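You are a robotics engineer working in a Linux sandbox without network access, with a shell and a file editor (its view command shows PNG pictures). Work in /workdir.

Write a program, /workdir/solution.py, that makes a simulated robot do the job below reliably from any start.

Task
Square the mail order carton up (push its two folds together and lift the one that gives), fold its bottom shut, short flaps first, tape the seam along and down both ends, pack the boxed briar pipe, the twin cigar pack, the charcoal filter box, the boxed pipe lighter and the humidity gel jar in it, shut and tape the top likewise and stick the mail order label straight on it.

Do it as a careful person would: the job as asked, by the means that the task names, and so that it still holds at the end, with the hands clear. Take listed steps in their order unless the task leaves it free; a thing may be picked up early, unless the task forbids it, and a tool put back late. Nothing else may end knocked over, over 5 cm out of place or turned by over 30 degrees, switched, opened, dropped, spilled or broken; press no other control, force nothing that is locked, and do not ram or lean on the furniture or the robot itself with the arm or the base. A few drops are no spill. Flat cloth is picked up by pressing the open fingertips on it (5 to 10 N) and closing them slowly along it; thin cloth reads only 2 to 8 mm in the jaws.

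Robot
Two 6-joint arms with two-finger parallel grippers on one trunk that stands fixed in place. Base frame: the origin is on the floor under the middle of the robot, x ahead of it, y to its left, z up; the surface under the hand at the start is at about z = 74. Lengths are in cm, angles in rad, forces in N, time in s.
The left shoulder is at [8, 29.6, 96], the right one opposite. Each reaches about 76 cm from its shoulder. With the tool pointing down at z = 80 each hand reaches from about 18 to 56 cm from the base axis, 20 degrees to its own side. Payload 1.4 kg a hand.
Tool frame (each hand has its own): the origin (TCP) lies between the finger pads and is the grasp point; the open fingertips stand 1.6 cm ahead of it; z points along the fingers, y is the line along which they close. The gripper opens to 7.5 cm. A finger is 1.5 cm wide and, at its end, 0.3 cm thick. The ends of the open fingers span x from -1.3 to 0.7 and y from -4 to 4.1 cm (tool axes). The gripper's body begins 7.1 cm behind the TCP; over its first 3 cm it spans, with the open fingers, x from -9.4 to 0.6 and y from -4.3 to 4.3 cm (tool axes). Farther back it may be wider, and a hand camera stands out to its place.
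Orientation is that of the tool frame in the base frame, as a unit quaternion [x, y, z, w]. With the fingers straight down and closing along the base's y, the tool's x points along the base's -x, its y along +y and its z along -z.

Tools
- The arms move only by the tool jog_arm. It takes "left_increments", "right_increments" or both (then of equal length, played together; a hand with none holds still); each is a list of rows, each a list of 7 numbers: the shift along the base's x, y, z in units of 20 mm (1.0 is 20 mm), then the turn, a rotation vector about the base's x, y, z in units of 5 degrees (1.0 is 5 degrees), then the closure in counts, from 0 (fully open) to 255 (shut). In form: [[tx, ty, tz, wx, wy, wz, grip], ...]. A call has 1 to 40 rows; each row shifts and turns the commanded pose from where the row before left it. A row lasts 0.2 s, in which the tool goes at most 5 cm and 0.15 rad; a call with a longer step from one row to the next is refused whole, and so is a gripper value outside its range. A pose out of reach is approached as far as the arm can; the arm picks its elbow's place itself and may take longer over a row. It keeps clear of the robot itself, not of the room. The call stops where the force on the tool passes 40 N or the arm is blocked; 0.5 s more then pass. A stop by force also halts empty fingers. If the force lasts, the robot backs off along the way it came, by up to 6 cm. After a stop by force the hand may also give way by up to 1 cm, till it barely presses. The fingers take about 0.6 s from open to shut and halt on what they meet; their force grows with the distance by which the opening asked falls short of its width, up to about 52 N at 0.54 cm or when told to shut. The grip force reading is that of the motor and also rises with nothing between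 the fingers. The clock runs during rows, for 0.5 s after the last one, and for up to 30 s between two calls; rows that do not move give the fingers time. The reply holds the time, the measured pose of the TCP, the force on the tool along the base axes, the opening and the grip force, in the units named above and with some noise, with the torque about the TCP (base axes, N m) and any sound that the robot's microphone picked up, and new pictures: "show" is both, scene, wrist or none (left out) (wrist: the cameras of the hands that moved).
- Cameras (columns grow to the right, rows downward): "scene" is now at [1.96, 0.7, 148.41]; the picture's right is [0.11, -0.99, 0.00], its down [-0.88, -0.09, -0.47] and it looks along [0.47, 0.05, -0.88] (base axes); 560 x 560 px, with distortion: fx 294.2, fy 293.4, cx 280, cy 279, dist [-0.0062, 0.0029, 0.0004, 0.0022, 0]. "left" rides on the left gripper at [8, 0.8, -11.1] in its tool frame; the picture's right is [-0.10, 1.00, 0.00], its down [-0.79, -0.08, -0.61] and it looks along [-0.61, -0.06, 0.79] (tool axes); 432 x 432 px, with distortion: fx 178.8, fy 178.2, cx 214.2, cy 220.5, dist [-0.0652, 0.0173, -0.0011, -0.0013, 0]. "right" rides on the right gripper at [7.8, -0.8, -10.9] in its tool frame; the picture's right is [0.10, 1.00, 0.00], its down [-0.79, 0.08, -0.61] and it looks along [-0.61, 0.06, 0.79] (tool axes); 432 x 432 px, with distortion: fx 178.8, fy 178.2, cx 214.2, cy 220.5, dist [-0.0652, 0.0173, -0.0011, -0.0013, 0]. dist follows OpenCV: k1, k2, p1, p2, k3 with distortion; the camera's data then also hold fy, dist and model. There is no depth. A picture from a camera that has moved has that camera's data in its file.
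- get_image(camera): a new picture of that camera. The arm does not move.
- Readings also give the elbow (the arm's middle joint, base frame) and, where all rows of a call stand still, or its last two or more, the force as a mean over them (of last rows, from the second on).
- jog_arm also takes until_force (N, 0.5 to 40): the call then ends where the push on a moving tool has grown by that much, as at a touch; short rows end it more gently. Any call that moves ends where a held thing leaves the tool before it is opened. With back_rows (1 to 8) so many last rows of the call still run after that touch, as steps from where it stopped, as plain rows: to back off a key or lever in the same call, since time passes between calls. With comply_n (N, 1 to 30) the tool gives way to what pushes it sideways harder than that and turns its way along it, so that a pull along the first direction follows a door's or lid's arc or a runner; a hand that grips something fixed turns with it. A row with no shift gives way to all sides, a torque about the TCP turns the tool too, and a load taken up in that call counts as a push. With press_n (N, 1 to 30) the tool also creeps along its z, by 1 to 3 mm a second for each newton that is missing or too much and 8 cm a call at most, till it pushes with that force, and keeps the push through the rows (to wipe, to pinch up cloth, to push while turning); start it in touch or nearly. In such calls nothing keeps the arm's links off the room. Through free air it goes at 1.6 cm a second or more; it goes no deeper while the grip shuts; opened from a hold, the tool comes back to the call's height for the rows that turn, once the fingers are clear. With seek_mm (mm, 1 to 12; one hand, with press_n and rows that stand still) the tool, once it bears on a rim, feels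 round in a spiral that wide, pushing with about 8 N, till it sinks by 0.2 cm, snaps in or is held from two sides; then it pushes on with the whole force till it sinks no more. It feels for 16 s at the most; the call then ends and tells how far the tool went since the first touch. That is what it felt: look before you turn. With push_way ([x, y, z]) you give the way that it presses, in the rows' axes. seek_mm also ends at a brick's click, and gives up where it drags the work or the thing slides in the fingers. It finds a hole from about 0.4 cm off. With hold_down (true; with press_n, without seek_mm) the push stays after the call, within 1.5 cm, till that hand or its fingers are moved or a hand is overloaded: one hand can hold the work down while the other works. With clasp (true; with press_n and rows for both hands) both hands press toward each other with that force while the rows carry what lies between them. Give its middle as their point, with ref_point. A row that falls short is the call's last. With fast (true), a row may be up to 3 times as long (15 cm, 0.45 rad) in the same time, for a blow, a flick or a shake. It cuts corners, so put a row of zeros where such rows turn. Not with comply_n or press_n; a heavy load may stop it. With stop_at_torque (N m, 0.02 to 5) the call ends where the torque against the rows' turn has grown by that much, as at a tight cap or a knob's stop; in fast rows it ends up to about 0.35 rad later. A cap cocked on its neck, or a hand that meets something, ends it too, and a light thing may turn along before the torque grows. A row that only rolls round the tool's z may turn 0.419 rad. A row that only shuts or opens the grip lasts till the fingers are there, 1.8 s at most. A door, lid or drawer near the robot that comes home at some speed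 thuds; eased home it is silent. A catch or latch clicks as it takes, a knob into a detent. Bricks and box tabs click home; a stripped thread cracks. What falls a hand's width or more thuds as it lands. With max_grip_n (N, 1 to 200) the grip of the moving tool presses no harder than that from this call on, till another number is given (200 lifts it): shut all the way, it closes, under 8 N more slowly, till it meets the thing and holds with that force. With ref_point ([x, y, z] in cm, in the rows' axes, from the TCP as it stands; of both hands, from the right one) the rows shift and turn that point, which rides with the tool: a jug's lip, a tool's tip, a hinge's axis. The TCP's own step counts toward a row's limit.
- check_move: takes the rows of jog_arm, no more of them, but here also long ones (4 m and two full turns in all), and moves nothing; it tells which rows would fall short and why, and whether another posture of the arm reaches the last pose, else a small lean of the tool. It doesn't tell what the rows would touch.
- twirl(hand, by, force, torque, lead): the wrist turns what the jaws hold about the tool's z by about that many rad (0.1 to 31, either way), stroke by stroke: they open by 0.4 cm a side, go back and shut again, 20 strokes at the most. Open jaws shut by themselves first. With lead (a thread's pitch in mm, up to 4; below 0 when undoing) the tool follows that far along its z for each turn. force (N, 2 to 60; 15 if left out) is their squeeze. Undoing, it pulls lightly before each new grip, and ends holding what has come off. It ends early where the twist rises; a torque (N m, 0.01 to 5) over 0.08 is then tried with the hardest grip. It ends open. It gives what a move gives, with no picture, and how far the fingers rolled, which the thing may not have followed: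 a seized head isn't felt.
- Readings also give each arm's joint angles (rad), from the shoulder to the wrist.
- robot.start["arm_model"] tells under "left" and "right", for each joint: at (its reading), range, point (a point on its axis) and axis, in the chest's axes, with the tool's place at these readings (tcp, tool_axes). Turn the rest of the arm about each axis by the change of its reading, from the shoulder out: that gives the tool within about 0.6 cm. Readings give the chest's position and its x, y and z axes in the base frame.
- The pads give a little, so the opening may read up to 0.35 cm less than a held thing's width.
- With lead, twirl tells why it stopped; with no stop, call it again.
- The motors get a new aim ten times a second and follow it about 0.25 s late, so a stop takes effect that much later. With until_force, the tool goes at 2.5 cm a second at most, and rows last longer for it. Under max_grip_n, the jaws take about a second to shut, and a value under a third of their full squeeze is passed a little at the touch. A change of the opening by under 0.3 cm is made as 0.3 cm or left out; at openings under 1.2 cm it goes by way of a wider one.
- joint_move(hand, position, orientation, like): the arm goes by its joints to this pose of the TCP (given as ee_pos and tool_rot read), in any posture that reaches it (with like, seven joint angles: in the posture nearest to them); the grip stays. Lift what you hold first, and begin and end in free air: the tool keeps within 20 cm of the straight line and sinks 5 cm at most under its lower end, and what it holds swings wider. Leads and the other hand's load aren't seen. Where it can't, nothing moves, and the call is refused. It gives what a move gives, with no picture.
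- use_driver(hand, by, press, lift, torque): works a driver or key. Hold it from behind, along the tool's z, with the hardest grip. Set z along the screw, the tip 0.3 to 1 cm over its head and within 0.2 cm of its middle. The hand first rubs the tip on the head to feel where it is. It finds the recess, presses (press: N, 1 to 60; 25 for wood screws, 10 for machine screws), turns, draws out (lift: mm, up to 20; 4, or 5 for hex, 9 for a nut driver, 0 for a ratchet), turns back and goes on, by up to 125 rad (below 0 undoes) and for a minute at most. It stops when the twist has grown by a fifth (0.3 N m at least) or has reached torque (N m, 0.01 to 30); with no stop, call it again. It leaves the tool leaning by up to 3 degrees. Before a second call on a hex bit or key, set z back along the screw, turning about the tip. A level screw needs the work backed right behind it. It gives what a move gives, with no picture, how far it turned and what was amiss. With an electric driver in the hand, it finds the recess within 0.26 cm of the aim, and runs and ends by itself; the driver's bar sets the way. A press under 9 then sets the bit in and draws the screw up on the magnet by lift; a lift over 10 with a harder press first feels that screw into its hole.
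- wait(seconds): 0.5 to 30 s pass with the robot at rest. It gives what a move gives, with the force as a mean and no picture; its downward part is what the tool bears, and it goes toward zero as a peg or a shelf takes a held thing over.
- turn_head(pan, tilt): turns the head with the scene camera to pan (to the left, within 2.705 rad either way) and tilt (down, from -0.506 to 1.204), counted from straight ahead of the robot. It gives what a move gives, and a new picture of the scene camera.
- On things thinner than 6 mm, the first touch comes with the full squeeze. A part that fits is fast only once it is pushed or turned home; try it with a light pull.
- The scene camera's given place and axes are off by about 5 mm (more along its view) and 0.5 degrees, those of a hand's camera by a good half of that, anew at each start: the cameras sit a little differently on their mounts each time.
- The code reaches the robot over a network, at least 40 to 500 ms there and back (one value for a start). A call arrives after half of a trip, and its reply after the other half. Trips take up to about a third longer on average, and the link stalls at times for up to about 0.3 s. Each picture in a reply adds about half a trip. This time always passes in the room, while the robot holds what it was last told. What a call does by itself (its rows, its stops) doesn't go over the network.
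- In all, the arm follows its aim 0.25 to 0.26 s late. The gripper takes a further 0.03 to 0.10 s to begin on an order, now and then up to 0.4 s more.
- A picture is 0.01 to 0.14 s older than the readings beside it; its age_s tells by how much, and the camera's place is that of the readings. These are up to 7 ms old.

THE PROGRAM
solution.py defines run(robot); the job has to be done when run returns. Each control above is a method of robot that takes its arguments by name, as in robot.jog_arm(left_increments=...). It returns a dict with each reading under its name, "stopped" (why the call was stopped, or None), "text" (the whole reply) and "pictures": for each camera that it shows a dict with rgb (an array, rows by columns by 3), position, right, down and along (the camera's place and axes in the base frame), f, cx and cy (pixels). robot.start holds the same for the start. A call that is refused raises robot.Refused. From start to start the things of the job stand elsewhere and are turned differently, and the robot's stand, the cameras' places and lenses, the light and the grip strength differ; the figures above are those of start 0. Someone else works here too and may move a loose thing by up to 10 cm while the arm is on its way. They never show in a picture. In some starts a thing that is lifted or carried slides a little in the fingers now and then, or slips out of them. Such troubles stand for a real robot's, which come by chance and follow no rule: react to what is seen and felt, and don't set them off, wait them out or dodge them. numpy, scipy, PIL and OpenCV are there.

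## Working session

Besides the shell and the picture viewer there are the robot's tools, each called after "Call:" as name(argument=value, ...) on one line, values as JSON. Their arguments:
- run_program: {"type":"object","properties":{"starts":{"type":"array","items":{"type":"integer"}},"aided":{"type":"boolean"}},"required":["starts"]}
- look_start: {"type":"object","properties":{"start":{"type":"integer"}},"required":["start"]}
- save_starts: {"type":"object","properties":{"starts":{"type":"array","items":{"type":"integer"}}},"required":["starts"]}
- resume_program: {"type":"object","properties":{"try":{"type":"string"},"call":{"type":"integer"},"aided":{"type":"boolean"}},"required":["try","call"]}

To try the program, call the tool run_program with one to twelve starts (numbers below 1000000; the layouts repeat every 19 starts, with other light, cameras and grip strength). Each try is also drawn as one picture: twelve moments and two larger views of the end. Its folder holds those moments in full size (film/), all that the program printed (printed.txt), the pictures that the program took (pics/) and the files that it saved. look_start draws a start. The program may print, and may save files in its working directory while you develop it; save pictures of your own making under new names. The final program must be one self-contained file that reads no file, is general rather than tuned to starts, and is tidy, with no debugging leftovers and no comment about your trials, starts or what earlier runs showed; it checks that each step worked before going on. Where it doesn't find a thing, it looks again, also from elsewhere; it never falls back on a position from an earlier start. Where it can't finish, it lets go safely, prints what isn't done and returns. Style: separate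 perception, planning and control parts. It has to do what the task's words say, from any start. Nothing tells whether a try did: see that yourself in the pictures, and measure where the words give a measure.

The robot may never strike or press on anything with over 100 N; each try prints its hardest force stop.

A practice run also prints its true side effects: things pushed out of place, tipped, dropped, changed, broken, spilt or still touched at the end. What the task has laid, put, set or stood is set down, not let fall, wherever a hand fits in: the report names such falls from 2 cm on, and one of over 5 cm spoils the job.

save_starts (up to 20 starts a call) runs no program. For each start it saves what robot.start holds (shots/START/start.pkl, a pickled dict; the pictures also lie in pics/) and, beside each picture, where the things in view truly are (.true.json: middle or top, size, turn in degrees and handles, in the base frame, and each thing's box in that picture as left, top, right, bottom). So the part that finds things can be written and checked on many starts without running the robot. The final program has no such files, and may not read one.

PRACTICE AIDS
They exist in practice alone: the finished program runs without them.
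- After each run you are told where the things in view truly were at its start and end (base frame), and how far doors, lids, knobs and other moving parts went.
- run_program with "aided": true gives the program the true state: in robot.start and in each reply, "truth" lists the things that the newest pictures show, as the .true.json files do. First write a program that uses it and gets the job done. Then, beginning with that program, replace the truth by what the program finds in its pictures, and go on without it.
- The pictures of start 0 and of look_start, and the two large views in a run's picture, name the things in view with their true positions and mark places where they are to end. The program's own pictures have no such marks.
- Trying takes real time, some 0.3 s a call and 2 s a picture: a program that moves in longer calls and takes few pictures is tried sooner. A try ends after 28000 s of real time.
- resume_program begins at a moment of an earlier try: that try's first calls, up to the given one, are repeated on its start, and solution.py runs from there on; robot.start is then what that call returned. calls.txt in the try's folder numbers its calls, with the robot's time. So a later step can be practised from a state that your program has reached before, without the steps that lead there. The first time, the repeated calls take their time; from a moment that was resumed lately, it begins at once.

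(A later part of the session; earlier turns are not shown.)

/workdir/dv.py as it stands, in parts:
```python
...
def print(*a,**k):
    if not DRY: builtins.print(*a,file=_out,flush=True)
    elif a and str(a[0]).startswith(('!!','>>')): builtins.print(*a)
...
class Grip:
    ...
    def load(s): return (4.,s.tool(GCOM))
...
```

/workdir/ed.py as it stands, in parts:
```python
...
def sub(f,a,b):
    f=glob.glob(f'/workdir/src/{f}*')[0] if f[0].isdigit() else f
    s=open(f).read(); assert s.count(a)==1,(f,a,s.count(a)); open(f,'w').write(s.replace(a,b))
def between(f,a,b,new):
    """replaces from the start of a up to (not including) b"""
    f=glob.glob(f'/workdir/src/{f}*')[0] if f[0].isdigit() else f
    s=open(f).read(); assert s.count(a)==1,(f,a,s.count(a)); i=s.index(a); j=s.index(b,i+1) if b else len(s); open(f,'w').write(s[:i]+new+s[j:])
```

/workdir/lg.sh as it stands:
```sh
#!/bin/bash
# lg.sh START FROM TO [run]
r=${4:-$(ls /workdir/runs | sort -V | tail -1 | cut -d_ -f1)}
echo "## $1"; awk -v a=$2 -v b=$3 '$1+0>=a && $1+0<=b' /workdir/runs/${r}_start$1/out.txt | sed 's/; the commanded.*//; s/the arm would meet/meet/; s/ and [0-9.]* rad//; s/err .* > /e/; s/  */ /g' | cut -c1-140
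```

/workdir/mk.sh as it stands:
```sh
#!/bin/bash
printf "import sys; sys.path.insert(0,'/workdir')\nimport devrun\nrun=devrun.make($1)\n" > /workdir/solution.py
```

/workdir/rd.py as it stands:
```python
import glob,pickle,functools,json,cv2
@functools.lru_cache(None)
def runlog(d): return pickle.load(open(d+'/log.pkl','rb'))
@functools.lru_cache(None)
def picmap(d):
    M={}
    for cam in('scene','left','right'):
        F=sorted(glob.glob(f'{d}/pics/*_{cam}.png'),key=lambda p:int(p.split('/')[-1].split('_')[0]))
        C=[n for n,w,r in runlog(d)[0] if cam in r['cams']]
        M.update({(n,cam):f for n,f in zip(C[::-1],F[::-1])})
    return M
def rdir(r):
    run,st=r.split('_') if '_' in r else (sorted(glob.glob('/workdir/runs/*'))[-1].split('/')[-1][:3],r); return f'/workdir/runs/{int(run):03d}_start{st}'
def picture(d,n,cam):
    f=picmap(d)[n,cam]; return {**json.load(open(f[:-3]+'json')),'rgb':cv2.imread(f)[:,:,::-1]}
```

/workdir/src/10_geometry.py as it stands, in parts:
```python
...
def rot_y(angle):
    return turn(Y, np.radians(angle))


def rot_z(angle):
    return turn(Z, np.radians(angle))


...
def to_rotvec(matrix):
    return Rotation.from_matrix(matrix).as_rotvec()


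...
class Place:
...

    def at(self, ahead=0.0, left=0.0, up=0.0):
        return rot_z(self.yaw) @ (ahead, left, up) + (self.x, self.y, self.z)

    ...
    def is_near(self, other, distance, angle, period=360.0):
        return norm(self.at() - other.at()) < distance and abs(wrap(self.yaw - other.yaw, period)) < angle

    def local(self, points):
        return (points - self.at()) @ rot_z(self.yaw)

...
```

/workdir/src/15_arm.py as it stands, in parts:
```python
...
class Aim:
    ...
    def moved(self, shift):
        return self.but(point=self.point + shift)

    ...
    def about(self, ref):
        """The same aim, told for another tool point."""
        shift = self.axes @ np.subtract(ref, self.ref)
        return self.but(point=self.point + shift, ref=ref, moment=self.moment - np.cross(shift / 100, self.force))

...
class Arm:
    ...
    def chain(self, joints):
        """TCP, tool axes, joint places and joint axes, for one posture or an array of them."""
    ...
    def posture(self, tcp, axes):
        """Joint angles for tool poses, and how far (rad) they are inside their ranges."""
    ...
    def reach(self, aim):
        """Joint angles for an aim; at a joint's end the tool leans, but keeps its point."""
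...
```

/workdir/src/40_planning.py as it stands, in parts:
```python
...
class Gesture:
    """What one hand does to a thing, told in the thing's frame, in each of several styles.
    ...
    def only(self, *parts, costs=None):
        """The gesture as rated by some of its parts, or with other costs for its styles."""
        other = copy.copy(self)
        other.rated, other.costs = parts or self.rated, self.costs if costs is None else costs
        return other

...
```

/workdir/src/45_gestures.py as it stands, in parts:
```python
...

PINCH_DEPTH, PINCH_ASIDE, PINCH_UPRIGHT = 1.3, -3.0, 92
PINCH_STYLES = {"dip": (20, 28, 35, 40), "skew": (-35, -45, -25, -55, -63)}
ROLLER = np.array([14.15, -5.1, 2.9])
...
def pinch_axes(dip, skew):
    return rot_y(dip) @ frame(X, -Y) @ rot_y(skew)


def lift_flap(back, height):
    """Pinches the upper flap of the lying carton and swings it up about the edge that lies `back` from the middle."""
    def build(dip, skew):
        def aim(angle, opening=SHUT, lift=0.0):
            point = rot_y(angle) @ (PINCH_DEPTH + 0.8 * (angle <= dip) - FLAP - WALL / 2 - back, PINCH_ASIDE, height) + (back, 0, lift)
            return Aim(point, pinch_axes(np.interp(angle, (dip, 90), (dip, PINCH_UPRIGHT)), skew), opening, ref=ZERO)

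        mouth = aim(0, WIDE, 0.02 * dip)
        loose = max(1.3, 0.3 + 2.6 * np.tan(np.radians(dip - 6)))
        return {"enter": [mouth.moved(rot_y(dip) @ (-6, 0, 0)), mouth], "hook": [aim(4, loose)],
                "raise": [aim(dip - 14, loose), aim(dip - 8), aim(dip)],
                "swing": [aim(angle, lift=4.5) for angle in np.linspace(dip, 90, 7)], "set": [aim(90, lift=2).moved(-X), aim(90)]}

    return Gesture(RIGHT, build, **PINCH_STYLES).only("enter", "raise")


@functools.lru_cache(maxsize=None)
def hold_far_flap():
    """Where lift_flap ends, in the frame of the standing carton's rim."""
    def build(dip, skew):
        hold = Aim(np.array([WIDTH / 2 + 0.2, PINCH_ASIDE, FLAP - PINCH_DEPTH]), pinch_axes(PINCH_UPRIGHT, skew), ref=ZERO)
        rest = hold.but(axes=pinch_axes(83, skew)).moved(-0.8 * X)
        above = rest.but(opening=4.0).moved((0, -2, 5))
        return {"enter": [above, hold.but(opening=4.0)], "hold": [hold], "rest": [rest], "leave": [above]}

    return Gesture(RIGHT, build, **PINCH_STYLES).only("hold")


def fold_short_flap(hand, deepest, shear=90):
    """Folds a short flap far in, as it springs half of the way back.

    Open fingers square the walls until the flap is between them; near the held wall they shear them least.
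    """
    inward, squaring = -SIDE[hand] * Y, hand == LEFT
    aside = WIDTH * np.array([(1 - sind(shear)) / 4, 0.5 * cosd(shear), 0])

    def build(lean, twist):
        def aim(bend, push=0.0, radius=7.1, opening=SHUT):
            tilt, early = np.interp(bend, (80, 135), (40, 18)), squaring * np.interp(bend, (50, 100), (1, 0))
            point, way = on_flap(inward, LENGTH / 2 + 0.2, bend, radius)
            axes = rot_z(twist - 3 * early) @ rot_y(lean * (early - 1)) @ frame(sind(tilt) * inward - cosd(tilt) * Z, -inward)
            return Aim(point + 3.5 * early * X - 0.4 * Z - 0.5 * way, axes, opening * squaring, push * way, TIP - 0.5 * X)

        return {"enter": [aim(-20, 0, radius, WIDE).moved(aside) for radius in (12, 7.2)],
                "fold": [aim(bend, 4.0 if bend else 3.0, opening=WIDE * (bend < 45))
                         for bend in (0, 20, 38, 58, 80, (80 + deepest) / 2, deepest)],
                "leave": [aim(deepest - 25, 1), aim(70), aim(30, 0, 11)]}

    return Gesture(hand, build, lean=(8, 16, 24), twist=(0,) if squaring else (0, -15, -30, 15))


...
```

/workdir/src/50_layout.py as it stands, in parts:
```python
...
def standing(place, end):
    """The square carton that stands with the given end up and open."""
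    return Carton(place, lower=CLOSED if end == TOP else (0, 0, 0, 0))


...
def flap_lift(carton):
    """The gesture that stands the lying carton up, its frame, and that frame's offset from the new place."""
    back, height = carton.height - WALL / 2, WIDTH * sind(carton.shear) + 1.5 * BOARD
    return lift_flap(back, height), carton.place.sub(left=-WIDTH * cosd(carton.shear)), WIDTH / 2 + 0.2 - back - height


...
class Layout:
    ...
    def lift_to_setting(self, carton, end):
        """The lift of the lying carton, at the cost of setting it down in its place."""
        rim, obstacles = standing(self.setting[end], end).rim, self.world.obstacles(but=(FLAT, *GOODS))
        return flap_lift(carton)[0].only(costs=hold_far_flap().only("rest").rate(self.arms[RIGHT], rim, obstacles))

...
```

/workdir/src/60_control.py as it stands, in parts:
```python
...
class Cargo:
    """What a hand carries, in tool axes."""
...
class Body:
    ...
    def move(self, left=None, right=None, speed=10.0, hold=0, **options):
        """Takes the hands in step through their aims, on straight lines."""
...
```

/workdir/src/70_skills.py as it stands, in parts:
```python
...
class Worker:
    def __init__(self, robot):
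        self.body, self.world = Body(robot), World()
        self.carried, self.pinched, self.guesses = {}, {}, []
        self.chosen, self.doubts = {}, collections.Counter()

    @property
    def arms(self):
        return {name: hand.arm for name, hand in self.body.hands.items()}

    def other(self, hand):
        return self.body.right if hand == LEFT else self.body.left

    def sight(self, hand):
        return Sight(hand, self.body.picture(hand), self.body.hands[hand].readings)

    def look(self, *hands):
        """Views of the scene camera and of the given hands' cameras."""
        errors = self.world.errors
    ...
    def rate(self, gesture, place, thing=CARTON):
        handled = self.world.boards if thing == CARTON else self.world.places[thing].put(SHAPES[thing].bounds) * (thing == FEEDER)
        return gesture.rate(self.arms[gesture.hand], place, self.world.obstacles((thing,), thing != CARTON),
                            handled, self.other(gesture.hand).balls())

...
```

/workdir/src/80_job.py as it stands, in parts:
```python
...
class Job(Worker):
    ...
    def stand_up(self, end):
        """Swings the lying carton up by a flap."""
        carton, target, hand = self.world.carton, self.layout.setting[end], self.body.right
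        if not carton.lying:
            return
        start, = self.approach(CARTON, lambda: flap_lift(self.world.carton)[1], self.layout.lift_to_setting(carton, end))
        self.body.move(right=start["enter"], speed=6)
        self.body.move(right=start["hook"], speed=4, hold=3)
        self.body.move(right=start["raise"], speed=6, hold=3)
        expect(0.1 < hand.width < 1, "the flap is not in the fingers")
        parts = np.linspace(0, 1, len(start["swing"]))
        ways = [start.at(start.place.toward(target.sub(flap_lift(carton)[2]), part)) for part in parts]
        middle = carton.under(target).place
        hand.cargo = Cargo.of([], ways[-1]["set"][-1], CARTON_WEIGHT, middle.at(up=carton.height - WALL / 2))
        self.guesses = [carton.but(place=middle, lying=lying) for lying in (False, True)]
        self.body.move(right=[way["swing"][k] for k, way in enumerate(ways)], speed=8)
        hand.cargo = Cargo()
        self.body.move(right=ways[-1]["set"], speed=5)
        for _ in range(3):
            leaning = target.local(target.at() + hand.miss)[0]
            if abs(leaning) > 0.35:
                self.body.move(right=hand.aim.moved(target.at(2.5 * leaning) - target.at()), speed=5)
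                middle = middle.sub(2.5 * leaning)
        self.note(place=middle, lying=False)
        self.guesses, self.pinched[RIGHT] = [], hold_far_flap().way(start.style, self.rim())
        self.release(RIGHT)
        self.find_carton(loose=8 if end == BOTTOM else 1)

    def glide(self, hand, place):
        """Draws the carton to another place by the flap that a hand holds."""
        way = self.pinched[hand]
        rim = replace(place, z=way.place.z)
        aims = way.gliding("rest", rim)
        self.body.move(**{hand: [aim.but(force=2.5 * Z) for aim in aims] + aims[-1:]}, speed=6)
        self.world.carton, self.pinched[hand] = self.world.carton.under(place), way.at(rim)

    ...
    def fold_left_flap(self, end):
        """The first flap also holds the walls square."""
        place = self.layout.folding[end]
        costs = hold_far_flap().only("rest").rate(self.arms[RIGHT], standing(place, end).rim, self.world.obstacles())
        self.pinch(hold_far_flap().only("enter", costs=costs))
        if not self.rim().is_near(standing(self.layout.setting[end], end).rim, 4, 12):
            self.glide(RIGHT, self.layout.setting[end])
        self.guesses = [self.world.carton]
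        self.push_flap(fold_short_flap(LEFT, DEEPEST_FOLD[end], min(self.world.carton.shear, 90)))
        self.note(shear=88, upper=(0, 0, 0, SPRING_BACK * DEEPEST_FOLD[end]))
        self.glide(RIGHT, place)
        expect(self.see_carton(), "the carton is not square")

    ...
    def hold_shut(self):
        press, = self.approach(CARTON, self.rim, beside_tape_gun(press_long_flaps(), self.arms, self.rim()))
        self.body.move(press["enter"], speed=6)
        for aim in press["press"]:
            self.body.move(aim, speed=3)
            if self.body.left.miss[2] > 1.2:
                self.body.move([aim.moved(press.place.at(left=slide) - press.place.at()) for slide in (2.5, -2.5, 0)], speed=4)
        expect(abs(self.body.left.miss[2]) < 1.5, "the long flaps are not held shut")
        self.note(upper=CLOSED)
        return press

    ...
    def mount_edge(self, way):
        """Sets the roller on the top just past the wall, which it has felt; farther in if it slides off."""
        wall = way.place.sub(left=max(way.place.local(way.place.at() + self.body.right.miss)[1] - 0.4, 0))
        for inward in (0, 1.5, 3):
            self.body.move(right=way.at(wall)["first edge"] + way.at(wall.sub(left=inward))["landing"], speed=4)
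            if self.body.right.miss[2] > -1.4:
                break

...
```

```bash
cd /workdir && cat ed.py && cat > e.py <<'EOF'
from ed import *
sub('45','''        mouth = aim(0, WIDE, 0.02 * dip)
''','''        mouth, upright = aim(0, WIDE, 0.02 * dip), aim(90)
        on_edge = upright.about(((back, PINCH_ASIDE, 0) - upright.point) @ upright.axes)
''')
sub('45','''np.linspace(dip, 90, 7)], "set": [aim(90, lift=2).moved(-X), aim(90)]}''','''np.linspace(dip, 90, 7)],
                "hover": [on_edge.moved(3 * Z - X)], "touch": [on_edge.moved(2 * Z - X), on_edge], "set": [upright]}''')
sub('80','''        hand.cargo = Cargo()
        self.body.move(right=ways[-1]["set"], speed=5)
        for _ in range(3):
            leaning = target.local(target.at() + hand.miss)[0]
''','''        self.body.move(right=ways[-1]["hover"], speed=5)
        hand.cargo, hangs_ahead = Cargo(), max(hand.miss @ target.axes[0] - 1.5, 0)
        self.body.move(right=start.at(ways[-1].place.sub(-hangs_ahead))["touch"] + ways[-1]["set"], speed=5)
        for _ in range(3):
            leaning = hand.miss @ target.axes[0]
''')
sub('80','''hand.aim.moved(target.at(2.5 * leaning) - target.at())''','''hand.aim.moved(2.5 * leaning * target.axes[0])''')
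sub('80','''aim.moved(press.place.at(left=slide) - press.place.at())''','''aim.moved(slide * press.place.axes[1])''')
sub('80','''max(way.place.local(way.place.at() + self.body.right.miss)[1] - 0.4, 0)''','''max(self.body.right.miss @ way.place.axes[1] - 0.4, 0)''')
sub('80','''        if not self.rim().is_near(standing(self.layout.setting[end], end).rim, 4, 12):
            self.glide(RIGHT, self.layout.setting[end])
''','')
sub('10','''    def at(self, ahead=0.0''','''    @property
    def axes(self):
        return rot_z(self.yaw).T

    def at(self, ahead=0.0''')
EOF
python3 e.py; ./mk.sh "last=3,show=(3,),once=(3,),resume=('072_start10',3)"; ls runs/072_start13/ck3* runs/072_start5/ck3* runs/072_start14/ck3*; export OMP_NUM_THREADS=1; cat tdry.py; cat dry.py | head -80
```

```text
import glob
def sub(f,a,b):
    f=glob.glob(f'/workdir/src/{f}*')[0] if f[0].isdigit() else f
    s=open(f).read(); assert s.count(a)==1,(f,a,s.count(a)); open(f,'w').write(s.replace(a,b))
def between(f,a,b,new):
    """replaces from the start of a up to (not including) b"""
    f=glob.glob(f'/workdir/src/{f}*')[0] if f[0].isdigit() else f
    s=open(f).read(); assert s.count(a)==1,(f,a,s.count(a)); i=s.index(a); j=s.index(b,i+1) if b else len(s); open(f,'w').write(s[:i]+new+s[j:])
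runs/072_start13/ck3_75.pkl
runs/072_start14/ck3_70.pkl
runs/072_start5/ck3_124.pkl
"""offline dry run: perfect robot, no perception"""
import lib,sys,time,traceback
from tplan import *
from multiprocessing import Pool
lib.expect=lambda c,t:None
lib.HOPELESS=1e9; lib.fit_label=lib.shows_tape=lib.shows_label=lib.shows_inside=lambda *a:None
class FB(Body):
    def __init__(s):
        r={}
        for h in SIDE:
            q=HOME[h]; p,R,_,_=Arm(h).chain(q); r.update({h+'_joint angles':np.insert(q,2,0),h+'_grip_width':7.5,h+'_ee_pos':p,h+'_tool_rot':Rotation.from_matrix(R).as_quat()})
        super().__init__(type('R',(),{'start':r})); s.n=0; s.o=[]
    def play(s,steps,**k):
        s.n+=len(steps); miss=0; gap=99; og=99; obs=s.job.world.obstacles(but=(FLAT,GUN,*GOODS))
        for st in steps:
            for h,(q,a) in st.items():
                H=s.hands[h]; H.wanted=H.readings=q; H.aim=a; H.width=a.opening; miss=max(miss,norm(H.miss))
            a,b=s.left.balls(),s.right.balls(); g=ball_gaps(a[0],b)-a[1]; who=g.argmin() if g.min()<gap else who; gap=min(gap,g.min()); og=min(og,*((gaps(c,obs)-r).min() for c,r in(a,b)))
        w=where()
        if miss>.3: s.o.append(f'{w}:miss{miss:.1f}')
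        if gap<.3: s.o.append(f'{w}:arms{gap:.1f}#{who}')
        if og<.3 and 'peel' not in w: s.o.append(f'{w}:obs{og:.1f}')
def where():
    f=[f for f in traceback.extract_stack() if '80_job' in f.filename][-1]; return f'{f.name[:9]}{f.lineno}'
class DJ(Job):
    def __init__(s,k): s.body=FB(); s.body.job=s; s.world=world(k); s.world.confirm=lambda *a:True; s.layout=s.gun_rest=s.label_style=None; s.chosen,s.doubts={},collections.Counter(); s.used=set(); s.carried,s.pinched,s.guesses={},{},[]
    def look(s,*a): return [None]*(1+len(a))
    def slide(s,p): s.body.o.append("slide(%.0f,%.0f,%.0f)"%tuple(p)); Job.slide(s,p)
    def stick_label(s): s.body.o.append(str(list(carry_label().styles[s.label_style].values()))); Job.stick_label(s)
    def fold_left_flap(s,e): e==TOP and s.lies_inside(JAR); Job.fold_left_flap(s,e)
    def find(s,*a): pass
    def sight(s,*a): pass
    def finger_span(s): return 0
    def get_ready(s): pass
    def see_carton(s,*a,**k): return True
    def draw_nearer(s,n):
        g,fr=s.layout.plan_rake(n); Job.draw_nearer(s,n); s.world.places[n]=Place(*fr.at(-5)[:2],s.world.places[n].yaw); s.body.o.append('rake')
    def mount_edge(s,w): s.body.move(right=w['first edge']+w['landing'])
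    def tape(s,end): s.end=end; Job.tape(s,end)
    def hold_shut(s):
        s.note(place=s.world.carton.place.sub(yaw=-2)); p=Job.hold_shut(s); s.note(place=s.layout.taping[s.end]); return p
    def shift(s,n,g,p): s.body.o.append(n[0]+g.hand[0].upper()); Job.shift(s,n,g,p)
    def choose(s,g,p,t=CARTON):
        c=s.rate(g,p,t)
        if c.min()>LIM: s.body.o.append(f'{where()}{g.hand[0]}={c.min():.1f}')
        return c.argmin()
    def go(s,n,goal,opening=None):
        try: Job.go(s,n,goal,opening)
        except Trouble: s.body.o.append(f'{where()}:NOROUTE{n[0]}'); s.body.swing({n:[goal]},opening)
LIM=float(sys.argv[2]) if len(sys.argv)>2 else 1.2
def one(k):
    j=DJ(k); t=time.time()
    quick=len(sys.argv)>3
    for i,F in enumerate(j.steps().values()):
        if quick and i==1: j.lay_out(); [j.world.places.pop(n) for n in GOODS]
        elif not(quick and 6<=i<=10): [f() for f in F]
    print(k,f'{time.time()-t:.0f}s',*('(%.0f,%.0f,%.0f)'%tuple(p) for L in[j.layout] for p in(L.opening,L.setting[BOTTOM],L.folding[BOTTOM],L.taping[BOTTOM],L.lying,L.setting[TOP],L.folding[TOP],L.taping[TOP])),' '.join(j.body.o),flush=True)
if __name__=='__main__':
    with Pool(2) as P: P.map(one,eval(sys.argv[1]),1)
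"""dry run of solution.py on a robot that is always where it is aimed: prints reach problems"""
import sys,pickle,numpy as np
sys.path.insert(0,'/workdir')
import dv
from kin import *
class Fake:
    class Refused(Exception): pass
    def __init__(s,start): s.start=start; s.t=0
    def rep(s,**k):
        b=dv.robot_bot[-1]; d=dict(b.last); d['stopped']=None; d['text']=''; d['pictures']={}; d['truth']=list(b.T.values())
        for h in SIDE:
            p,R=b.aim[h].tcp,b.aim[h].R; d[h+'_ee_pos']=list(p); d[h+'_tool_rot']=list(Rot.from_matrix(R).as_quat()); q=ik(h,p,R)
            if q is not None: d[h+'_joint angles']=[q[0],q[1],0,*q[2:]]
        s.t+=max(len(k.get(h+'_increments',[])) for h in SIDE)*.2+.8+k.get('seconds',0)
        return d
    jog_arm=get_image=wait=turn_head=rep
import solution
F=Fake(pickle.load(open(f'/workdir/shots/{sys.argv[1] if len(sys.argv)>1 else 9}/start.pkl','rb')))
import lay; F.start['truth']=list(lay.things(int(sys.argv[1]) if len(sys.argv)>1 else 9).values())
solution.run(F); print('dry ok, time',round(F.t))
```

Call:
resume_program(try="072_start10", call=171, aided=true)

```text
start 10: the program ran to its end; ended at 435 s after 20 calls; force stops 0; side effects: wc carton back bottom is still touched; picture: runs/075_start10/film.png
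truly, at the start (base frame, cm): mail order carton middle [40.7, -4.7, 74.2], turned -95.0 degrees; boxed briar pipe middle [62.9, -18.9, 75.9], turned -102.0 degrees; mail order carton inside top [36.2, -4.3, 82.8], turned -95.0 degrees; twin cigar pack middle [66.2, 7.6, 75.3], turned 164.0 degrees; charcoal filter box middle [57.0, 22.9, 75.7], turned 102.0 degrees; boxed pipe lighter middle [67.3, -3.5, 75.4], turned -131.0 degrees; humidity gel jar middle [65.0, 21.0, 75.9], turned -21.0 degrees; mail order label middle [63.2, -53.0, 81.5], turned -111.0 degrees; mail order carton back bottom flap middle [29.8, -20.8, 75.2], turned to 0.0 degrees (shut 90.0, open 0.0); mail order carton back wall middle [39.2, -21.6, 75.2], turned to 178.0 degrees (shut 90.0, open 0.0); mail order carton front bottom flap middle [31.3, -3.9, 74.2], turned to 0.0 degrees (shut 90.0, open 0.0); mail order carton left bottom flap middle [32.1, 0.1, 74.9], turned to 0.0 degrees (shut 90.0, open 0.0); mail order carton back top flap middle [48.5, -22.5, 75.2], turned to 0.0 degrees (shut 90.0, open 0.0); mail order carton left wall middle [41.0, -0.7, 74.9], turned to 2.0 degrees (shut 90.0, open 0.0); mail order carton front top flap middle [50.0, -5.5, 74.2], turned to 0.0 degrees (shut 90.0, open 0.0); mail order carton left top flap middle [50.0, -1.5, 74.9], turned to 0.0 degrees (shut 90.0, open 0.0)
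truly, at the end (base frame, cm): mail order carton middle [41.4, -0.1, 87.8], turned -94.0 degrees; boxed briar pipe middle [67.4, 26.2, 75.9], turned 0.0 degrees; mail order carton inside top [50.1, -0.7, 92.2], turned -94.0 degrees; twin cigar pack middle [59.0, 33.8, 75.3], turned -180.0 degrees; charcoal filter box middle [47.5, 36.3, 75.7], turned 90.0 degrees; boxed pipe lighter middle [63.9, 6.9, 75.4], turned 149.0 degrees; humidity gel jar middle [66.9, 16.7, 75.9], turned -6.0 degrees; mail order carton back bottom flap middle [56.4, -9.1, 97.0], turned to -1.5 degrees (shut 90.0, open 0.0); mail order carton right bottom flap middle [47.8, -17.3, 96.7], turned to -1.3 degrees (shut 90.0, open 0.0); mail order carton back wall middle [56.2, -9.1, 87.6], turned to 118.3 degrees (shut 90.0, open 0.0); mail order carton right wall middle [47.8, -17.3, 87.7], turned to 61.7 degrees (shut 90.0, open 0.0); mail order carton front bottom flap middle [41.5, -0.1, 97.2], turned to 0.0 degrees (shut 90.0, open 0.0); mail order carton left bottom flap middle [49.8, 8.0, 96.7], turned to 0.0 degrees (shut 90.0, open 0.0); mail order carton back top flap middle [56.0, -9.1, 78.3], turned to 1.2 degrees (shut 90.0, open 0.0); mail order carton right top flap middle [47.8, -17.2, 78.7], turned to 0.9 degrees (shut 90.0, open 0.0); mail order carton left wall middle [49.7, 8.0, 87.7], turned to 61.7 degrees (shut 90.0, open 0.0)
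truly, parts that move: mail order carton back bottom flap turns from 90 (shut) to 0 (open) degrees: 0 at the start, -5.1 to 8.8 on the way, -1.5 at the end; mail order carton back wall turns from 90 (shut) to 0 (open) degrees: 178 at the start, 112.5 to 178 on the way, 118.3 at the end; mail order carton front bottom flap turns from 90 (shut) to 0 (open) degrees: 0 at the start, 0 to 0 on the way, 0 at the end; mail order carton left bottom flap turns from 90 (shut) to 0 (open) degrees: 0 at the start, 0 to 0 on the way, 0 at the end; mail order carton back top flap turns from 90 (shut) to 0 (open) degrees: 0 at the start, 0 to 3 on the way, 1.2 at the end; mail order carton left wall turns from 90 (shut) to 0 (open) degrees: 2 at the start, 2 to 67.5 on the way, 61.7 at the end; mail order carton front top flap turns from 90 (shut) to 0 (open) degrees: 0 at the start, 0 to 0 on the way, 0 at the end; mail order carton left top flap turns from 90 (shut) to 0 (open) degrees: 0 at the start, 0 to 0.7 on the way, 0.5 at the end
```

```bash
cd /workdir && ./lg.sh 10 165 230 | head -50; python3 m.py 150,100,500,450 1.2 4 075_10:177-184
```

```text
## 10
171 ===== 3 fold the bottom shut
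171 plan stand_up147 r 0.9 40 -25
172 stand_up147/go100 R(0.1,0.1,-0.1)w7.48 W45 
173 SEE 1 (43.2,2.6,-5.6) s44L [ 1 0 -2 0] e(0.1,-0.2,-0.1)0.4
174 stand_up148 R(0.0,0.1,-0.1) 
175 stand_up149 R(0.0,-0.1,0.1)w2.08 fb-5 
176 stand_up150 R(-0.1,0.4,-0.3)w0.27 W42 
177 stand_up157 R(1.5,0.5,0.6) W64 
178 stand_up158 R(1.5,0.2,-0.1) 
179 stand_up160 R(1.5,0.0,0.4) W67 fb5 
180 stand_up164 R(0.8,0.1,0.9) fb9 
181 stand_up164 R(-0.6,-0.2,1.0) nt3 
182 stand_up164 R(0.2,0.0,0.9) W65 
183 stand_up168/release214 R(0.3,0.0,1.0)w3.97 W62 fb1 
184 stand_up168/release215 R(1.7,0.4,0.9) 
186 SEE 1 (48.8,-4.6,-3.9) s61 [0 3 1 0] e(0.2,0.0,0.1)0.2
186 plan fold_left_205 r 1.6 20 -63
188 SEE 1 (48.8,-4.6,-4.2) s62 [-1 5 2 1] e(0.1,-0.0,0.1)0.2
189 fold_left_205/pinch206 R(-0.0,-0.1,0.3) 
190 fold_left_205/pinch207 R(-0.1,-0.0,0.3)w0.27 
190 plan push_flap188 l 17.9 8 0
190 END TROUBLE the left hand cannot get at the carton
191 
(840, 1680, 3)
```

View /workdir/v/a.png

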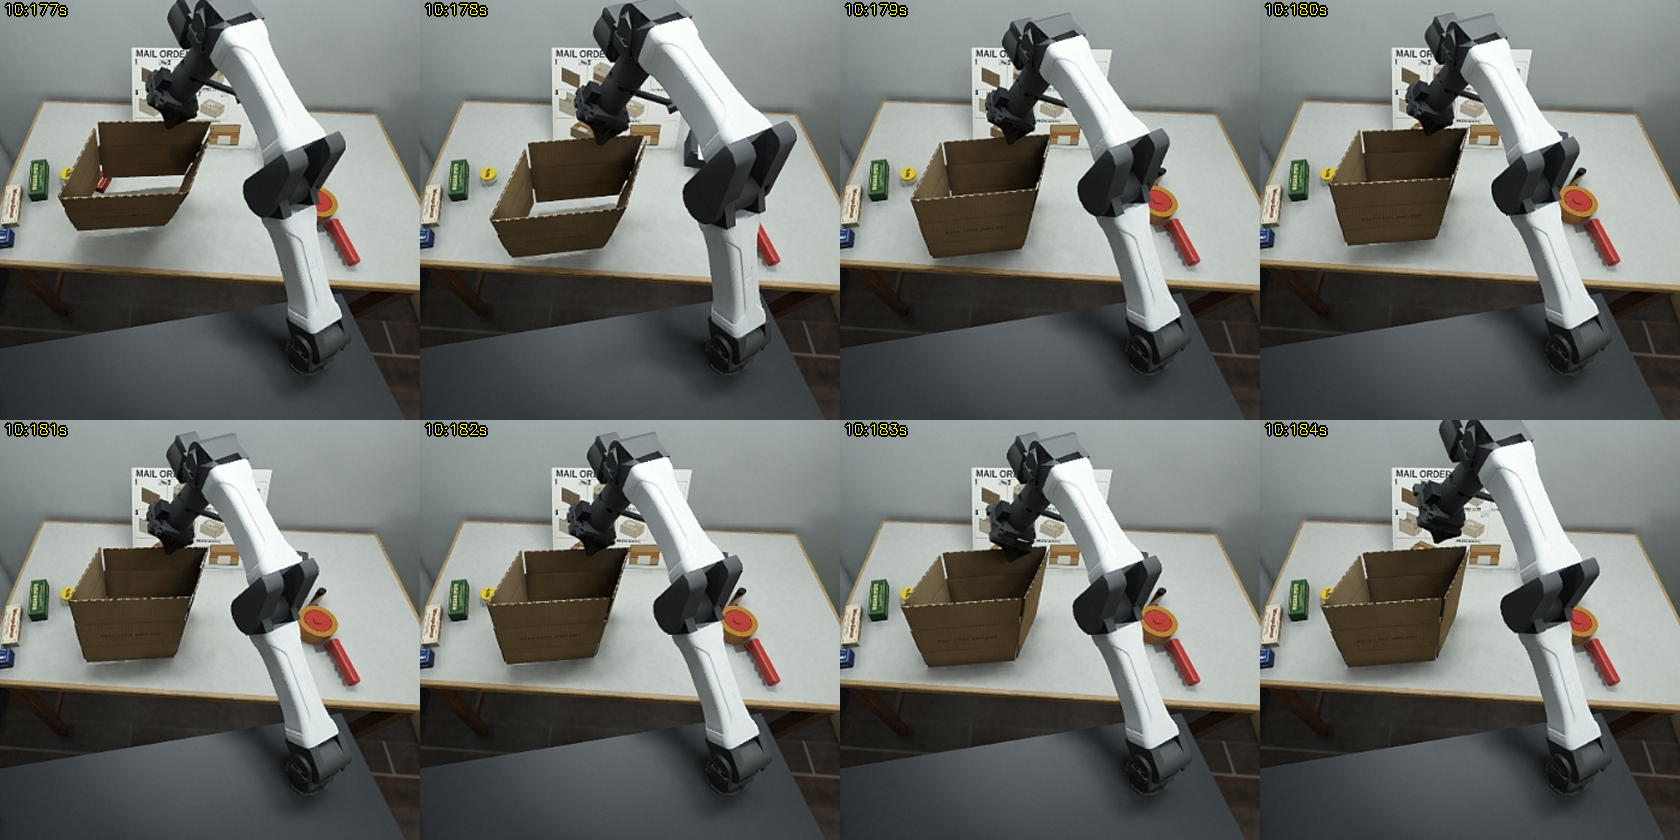

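```bash
cd /workdir && cat > t.py <<'EOF'
from lib import *
log,states=pickle.load(open('runs/075_start10/log.pkl','rb'))
n,d,hands=pickle.load(open(glob.glob('runs/072_start10/ck3_*')[0],'rb'))
H=hands[RIGHT]; arm=H.arm; print(np.round(arm.offsets,3),arm.shift, d['layout'].setting)
np.set_printoptions(precision=3,suppress=True,linewidth=150)
for n,w,r in log:
    if 'right_joint angles' in r and 176<n<185: print(n,w,np.array(r['right_joint angles'])[[0,1,3,4,5,6]])
c=d['world'].carton; L=d['layout']; g=L.lift_to_setting(c,BOTTOM); t=L.setting[BOTTOM].sub(flap_lift(c)[2])
k=[i for i,s in enumerate(g.styles) if s=={'dip':40,'skew':-25}][0]; w=g.way(k,t)
for p in('swing','hover','set'):
    a=w[p][-1]; q=arm.reach(a); tcp,A,_,_=arm.chain(q); print(p,q-arm.offsets,arm.posture(a.tcp,a.axes)[0]-arm.offsets,tcp+A@a.ref-a.point,np.degrees(to_rotvec(A@a.axes.T)))
print(g.rate(arm,flap_lift(c)[1]).reshape(4,5)); print(g.costs.reshape(4,5))
print(hold_far_flap().rate(arm,standing(L.setting[BOTTOM],BOTTOM).rim).reshape(4,5))
EOF
OMP_NUM_THREADS=1 python3 t.py
```

```text
[ 0.02 -0.    0.01  0.03  0.07 -0.04] [ 0.79  0.58 -0.16] {'bottom': Place(x=np.int64(42), y=np.int64(-10), yaw=0, z=74.0), 'top': Place(x=np.int64(46), y=np.int64(4), yaw=0, z=74.0)}
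177 stand_up157 [ 0.276  0.749  0.494  1.471  1.075 -1.143]
178 stand_up158 [ 0.279  0.6    0.757  1.501  1.086 -1.176]
179 stand_up160 [ 0.272  0.815  0.55   1.473  1.089 -1.175]
180 stand_up164 [ 0.253  0.915  0.365  1.466  1.079 -1.168]
181 stand_up164 [ 0.244  0.93   0.335  1.463  1.075 -1.157]
182 stand_up164 [ 0.251  0.902  0.386  1.466  1.073 -1.178]
183 stand_up168/release214 [ 0.251  0.904  0.379  1.464  1.073 -1.178]
184 stand_up168/release215 [ 0.23   0.833  0.332  1.468  1.108 -1.236]
swing [ 0.273  0.736  0.524  1.52   1.07  -1.143] [ 0.275  0.926  0.235  1.847  1.072 -1.211] [-0.011 -0.001 -0.012] [  4.128 -10.735  -3.57 ]
hover [ 0.279  0.591  0.775  1.52   1.081 -1.175] [ 0.282  0.938  0.235  1.833  1.073 -1.204] [-0.004  0.    -0.005] [ 1.614 -5.918 -1.716]
set [ 0.275  0.808  0.57   1.52   1.073 -1.177] [ 0.275  0.995  0.235  1.778  1.072 -1.211] [-0.006 -0.001 -0.005] [ 1.785 -5.192 -1.754]
[[ 20.746  30.916  12.509 243.473 196.532]
 [  9.048  10.81    6.611  13.434  18.534]
 [  3.35    4.65    2.037   5.406   6.441]
 [  1.313   2.507   0.453   3.533   4.343]]
[[0.   0.03 0.06 0.09 0.12]
 [0.03 0.06 0.09 0.12 0.15]
 [0.06 0.09 0.12 0.15 0.18]
 [0.09 0.12 0.15 0.18 0.21]]
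[[3.675 0.567 6.304 0.094 0.12 ]
 [3.705 0.597 6.334 0.124 0.15 ]
 [3.735 0.627 6.364 0.154 0.18 ]
 [3.765 0.657 6.394 0.184 0.21 ]]
```

```bash
cd /workdir && cat > e.py <<'EOF'
from ed import *
sub('45','''PINCH_DEPTH, PINCH_ASIDE, PINCH_UPRIGHT = 1.3, -3.0, 92
PINCH_STYLES = {"dip": (20, 28, 35, 40), "skew": (-35, -45, -25, -55, -63)}''','''PINCH_DEPTH, PINCH_ASIDE, PINCH_UPRIGHT = 1.3, -3.0, 92
PINCH_STYLES = {"dip": (20, 28, 35, 40), "skew": (-35, -45, -25, -55, -63), "last_dip": (PINCH_UPRIGHT, 88, 84)}''')
between('45','def lift_flap','def fold_short_flap','''def lift_flap(back, height):
    """Pinches the upper flap of the lying carton and swings it up about the edge that lies `back` from the middle."""
    edge = np.array([back, PINCH_ASIDE, 0])
    from_edge = np.array([PINCH_DEPTH - FLAP - WALL / 2 - back, 0, height])

    def build(dip, skew, last_dip):
        def aim(angle, opening=SHUT, lift=0.0):
            point = edge + rot_y(angle) @ (from_edge + 0.8 * (angle <= dip) * X) + lift * Z
            return Aim(point, pinch_axes(np.interp(angle, (dip, 90), (dip, last_dip)), skew), opening, ref=ZERO)

        mouth = aim(0, WIDE, 0.02 * dip)
        loose = max(1.3, 0.3 + 2.6 * np.tan(np.radians(dip - 6)))
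        on_edge = Aim(edge, aim(90).axes, ref=-(rot_y(90) @ from_edge) @ pinch_axes(PINCH_UPRIGHT, skew))
        return {"enter": [mouth.moved(rot_y(dip) @ (-6, 0, 0)), mouth], "hook": [aim(4, loose)],
                "raise": [aim(dip - 14, loose), aim(dip - 8), aim(dip)],
                "swing": [aim(angle, lift=4.5) for angle in np.linspace(dip, 90, 7)], "set": [on_edge.moved(2 * Z - X), on_edge, aim(90)]}

    return Gesture(RIGHT, build, **PINCH_STYLES).only("enter", "raise")


@functools.lru_cache(maxsize=None)
def hold_far_flap():
    """Where lift_flap ends, in the frame of the standing carton's rim."""
    def build(dip, skew, last_dip):
        hold = Aim(np.array([WIDTH / 2 + 0.2, PINCH_ASIDE, FLAP - PINCH_DEPTH]), pinch_axes(last_dip, skew), ref=ZERO)
        rest = hold.but(axes=pinch_axes(83, skew)).moved(-0.8 * X)
        above = rest.but(opening=4.0).moved((0, -2, 5))
        return {"enter": [above, hold.but(opening=4.0)], "hold": [hold], "rest": [rest], "leave": [above]}

    gesture = Gesture(RIGHT, build, **PINCH_STYLES)
    return gesture.only("hold", costs=gesture.costs + [(PINCH_UPRIGHT - style["last_dip"]) / 25 for style in gesture.styles])


''')
sub('50','''hold_far_flap().only("rest").rate(self.arms[RIGHT], rim, obstacles))''','''hold_far_flap().rate(self.arms[RIGHT], rim, obstacles))''')
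sub('80','''        self.body.move(right=ways[-1]["hover"], speed=5)
        hand.cargo, hangs_ahead = Cargo(), max(hand.miss @ target.axes[0] - 1.5, 0)
        self.body.move(right=start.at(ways[-1].place.sub(-hangs_ahead))["touch"] + ways[-1]["set"], speed=5)
''','''        hand.cargo = Cargo()
        self.body.move(right=ways[-1]["set"], speed=5)
''')
EOF
python3 e.py; OMP_NUM_THREADS=1 python3 -c "
from lib import *
n,d,hands=pickle.load(open(glob.glob('runs/072_start10/ck3_*')[0],'rb'))
arm=hands[RIGHT].arm;c=d['world'].carton; L=d['layout']; g=L.lift_to_setting(c,BOTTOM); r=g.rate(arm,flap_lift(c)[1]); print(r.min(),g.styles[r.argmin()])"
```

```text
0.9368353024414863 {'dip': 40, 'skew': -25, 'last_dip': 84}
```

Call:
resume_program(try="072_start10", call=171, aided=true)

```text
start 10: the program ran to its end; ended at 543 s after 73 calls; force stops 0; side effects: none; picture: runs/076_start10/film.png
truly, at the start (base frame, cm): mail order carton middle [40.7, -4.7, 74.2], turned -95.0 degrees; boxed briar pipe middle [62.9, -18.9, 75.9], turned -102.0 degrees; mail order carton inside top [36.2, -4.3, 82.8], turned -95.0 degrees; twin cigar pack middle [66.2, 7.6, 75.3], turned 164.0 degrees; charcoal filter box middle [57.0, 22.9, 75.7], turned 102.0 degrees; boxed pipe lighter middle [67.3, -3.5, 75.4], turned -131.0 degrees; humidity gel jar middle [65.0, 21.0, 75.9], turned -21.0 degrees; mail order label middle [63.2, -53.0, 81.5], turned -111.0 degrees; mail order carton back bottom flap middle [29.8, -20.8, 75.2], turned to 0.0 degrees (shut 90.0, open 0.0); mail order carton back wall middle [39.2, -21.6, 75.2], turned to 178.0 degrees (shut 90.0, open 0.0); mail order carton front bottom flap middle [31.3, -3.9, 74.2], turned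 to 0.0 degrees (shut 90.0, open 0.0); mail order carton left bottom flap middle [32.1, 0.1, 74.9], turned to 0.0 degrees (shut 90.0, open 0.0); mail order carton back top flap middle [48.5, -22.5, 75.2], turned to 0.0 degrees (shut 90.0, open 0.0); mail order carton left wall middle [41.0, -0.7, 74.9], turned to 2.0 degrees (shut 90.0, open 0.0); mail order carton front top flap middle [50.0, -5.5, 74.2], turned to 0.0 degrees (shut 90.0, open 0.0); mail order carton left top flap middle [50.0, -1.5, 74.9], turned to 0.0 degrees (shut 90.0, open 0.0)
truly, at the end (base frame, cm): mail order carton middle [45.9, -19.0, 87.6], turned -34.0 degrees; boxed briar pipe middle [67.4, 26.2, 75.9], turned 0.0 degrees; mail order carton inside top [50.7, -11.8, 92.1], turned -34.0 degrees; twin cigar pack middle [59.0, 33.8, 75.3], turned -180.0 degrees; charcoal filter box middle [47.5, 36.3, 75.7], turned 90.0 degrees; boxed pipe lighter middle [63.9, 6.9, 75.4], turned 149.0 degrees; humidity gel jar middle [66.9, 16.7, 75.9], turned -6.0 degrees; mail order label middle [63.2, -53.0, 81.5], turned -111.0 degrees; red tape gun middle [40.2, -55.0, 76.9], turned -1.0 degrees; mail order carton front bottom flap middle [47.2, -17.1, 96.4], turned to 32.6 degrees (shut 90.0, open 0.0)
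truly, parts that move: mail order carton back bottom flap turns from 90 (shut) to 0 (open) degrees: 0 at the start, -5.5 to 82.9 on the way, 42.6 at the end; mail order carton back wall turns from 90 (shut) to 0 (open) degrees: 178 at the start, 87.9 to 178 on the way, 91.1 at the end; mail order carton front bottom flap turns from 90 (shut) to 0 (open) degrees: 0 at the start, -0.4 to 58.9 on the way, 32.6 at the end; mail order carton left bottom flap turns from 90 (shut) to 0 (open) degrees: 0 at the start, 0 to 135.8 on the way, 87.2 at the end; mail order carton back top flap turns from 90 (shut) to 0 (open) degrees: 0 at the start, -2.5 to 1.5 on the way, 1.5 at the end; mail order carton left wall turns from 90 (shut) to 0 (open) degrees: 2 at the start, 2 to 92.1 on the way, 88.9 at the end; mail order carton front top flap turns from 90 (shut) to 0 (open) degrees: 0 at the start, 0 to 3 on the way, 1.1 at the end; mail order carton left top flap turns from 90 (shut) to 0 (open) degrees: 0 at the start, -1.3 to 0.7 on the way, -1.3 at the end
```

```bash
cd /workdir && ./lg.sh 10 165 290 | head -90
```

```text
## 10
171 ===== 3 fold the bottom shut
171 plan stand_up147 r 1.4 40 -25 84
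172 stand_up147/go100 R(0.1,0.1,-0.2)w7.48 W45 
173 SEE 1 (43.2,2.6,-5.6) s44L [ 1 0 -2 0] e(0.1,-0.2,-0.1)0.4
174 stand_up148 R(0.0,0.1,-0.2) 
175 stand_up149 R(0.1,-0.2,0.0)w2.08 fb-5 
176 stand_up150 R(-0.1,0.3,-0.4)w0.27 W42 
177 stand_up157 R(1.6,0.5,0.1) W64 
178 stand_up159 R(-0.7,-0.1,0.0) fb4 
179 stand_up163 R(0.4,-0.2,0.3) 
180 stand_up163 R(-0.3,-0.3,0.2) 
181 stand_up167/release214 R(-0.2,-0.2,0.2)w3.97 fb1 
182 stand_up167/release215 R(1.1,0.3,-0.4) 
184 SEE 1 (43.0,-5.8,0.8) s63 [-2 4 2 0] e(0.2,0.0,0.1)0.2
184 plan fold_left_204 r 0.4 20 -55 92
186 SEE 1 (43.0,-5.8,0.7) s63 [-2 6 2 1] e(0.2,0.0,0.1)0.2
187 fold_left_204/pinch206 R(-0.0,0.1,0.1) 
188 fold_left_204/pinch207 R(-0.1,0.2,0.2)w0.27 
188 plan push_flap187 l 0.9 8 0
189 push_flap187/go100 L(-0.0,0.1,0.2)w7.51 fb-2 
190 SEE 1 (43.2,-5.8,0.9) s63 [-2 8 0 1] e(0.2,0.0,-0.0)0.3
191 push_flap188 L(0.1,0.1,-0.0) 
192 push_flap191 L(0.0,-0.8,0.4) W85 lb6 
193 push_flap191 L(0.2,0.2,0.1) lb18 
194 push_flap191 L(-0.0,1.2,0.5) lb25 
195 push_flap191 L(0.8,0.4,0.0)w0.00 W88 lb54 
196 push_flap191 L(2.2,0.6,0.8) lb75 
197 push_flap191 L(2.9,0.3,1.9) R(-0.4,-0.1,0.1) lb99 
198 push_flap191 L(2.8,0.5,1.3) lb105 
199 push_flap191 L(0.7,-1.0,1.4) R(-0.1,-0.2,0.1) lb128 
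200 push_flap191 L(0.2,-0.2,0.6) lb136 
201 push_flap197 L(-0.0,0.0,0.3) lb87 
202 glide175 R(-0.1,0.3,0.5) fb6 
203 SEE 1 (42.0,-18.9,-0.3) s88 [-3 -3 3 74] e(-0.1,0.1,-0.2)0.6
203 plan hold_near_212 l 0.2 -76
205 SEE 1 (42.0,-19.1,-0.3) s87 [-3 -3 4 74] e(-0.1,-0.1,-0.3)0.6
206 hold_near_212/pinch206 L(0.0,0.2,-0.1) 
207 hold_near_212/pinch207 L(0.2,0.2,-0.0)w0.27 lb81 
208 fold_right216/release214 R(-0.1,0.2,0.5)w3.97 fb1 
209 fold_right216/release215 R(-0.0,0.1,-0.0) 
209 plan push_flap187 r 0.1 8 -30
211 SEE 1 (41.9,-19.1,-0.6) s87 [-3 -2 0 74] e(-0.1,-0.0,-0.2)0.5
212 push_flap188 R(0.2,0.0,0.0) 
213 push_flap191 L(0.1,-0.1,0.0) R(-0.2,0.9,0.0) lb74 rb4 
214 push_flap191 R(-0.1,0.1,-0.2) W92 rb13 
215 push_flap191 R(0.0,-0.3,-0.2) rb28 
216 push_flap191 R(-0.0,-0.2,-0.0) rb50 
217 push_flap191 R(-0.1,-0.1,-0.1) rb80 
218 push_flap191 R(-0.1,-0.1,-0.3) W88 rb116 
219 push_flap191 R(-0.1,-0.4,-0.3) 
220 push_flap197 R(0.1,-0.1,-0.0) rb86 
220 plan fold_near_223 r 0.0 -10
222 SEE 1 (41.8,-19.5,-0.8) s87 [ 1 74 -1 74] e(-0.1,-0.1,-0.3)0.5
223 fold_near_224 R(-0.7,-0.4,-1.3) lb103 rb104 
224 fold_near_225 L(-0.0,0.1,-0.4) lb100 nb55 
225 fold_near_227 R(0.1,-0.1,-0.1) lb88 rb87 
226 fold_near_229 L(-0.0,0.1,-0.4) 
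227 fold_far_f233 
227 plan push_flap187 r 0.0 0 -2.5
229 SEE 1 (42.0,-19.2,-0.8) s88 [51 86 -1 86] e(-0.3,0.1,0.1)0.4
230 push_flap188 R(0.2,-0.1,-0.4) 
231 push_flap191 R(-0.7,-0.2,-0.9) fb17 
232 push_flap191 L(-0.0,0.2,-0.4) R(-1.6,-0.2,-2.2) fb42 
233 push_flap191 L(-0.6,0.3,-0.5) R(-0.8,-0.3,-1.1) fb46 ft3 
234 push_flap191 R(-1.6,-0.3,-1.3) fb72 
235 push_flap191 R(-1.1,-0.3,-0.7) fb81 
236 push_flap191 L(-0.6,0.3,-0.6) R(-0.2,-0.2,0.8) nb59 
237 push_flap197 L(-0.7,0.2,-0.5) R(-0.0,-0.0,-0.1) fb43 
239 bring_to_t243 L(-0.1,0.1,-0.1) nb40 
240 glide175 L(0.1,-0.2,0.7) nb38 
241 bring_to_t245/release214 L(0.2,-0.2,0.5)w3.05 nb33 
242 bring_to_t245/release215 L(0.0,-0.1,0.2) 
244 SEE 1 (50.7,-11.9,55.8) s88 [33 83 42 84] e(-0.3,0.1,0.1)0.3
244 END ok
```

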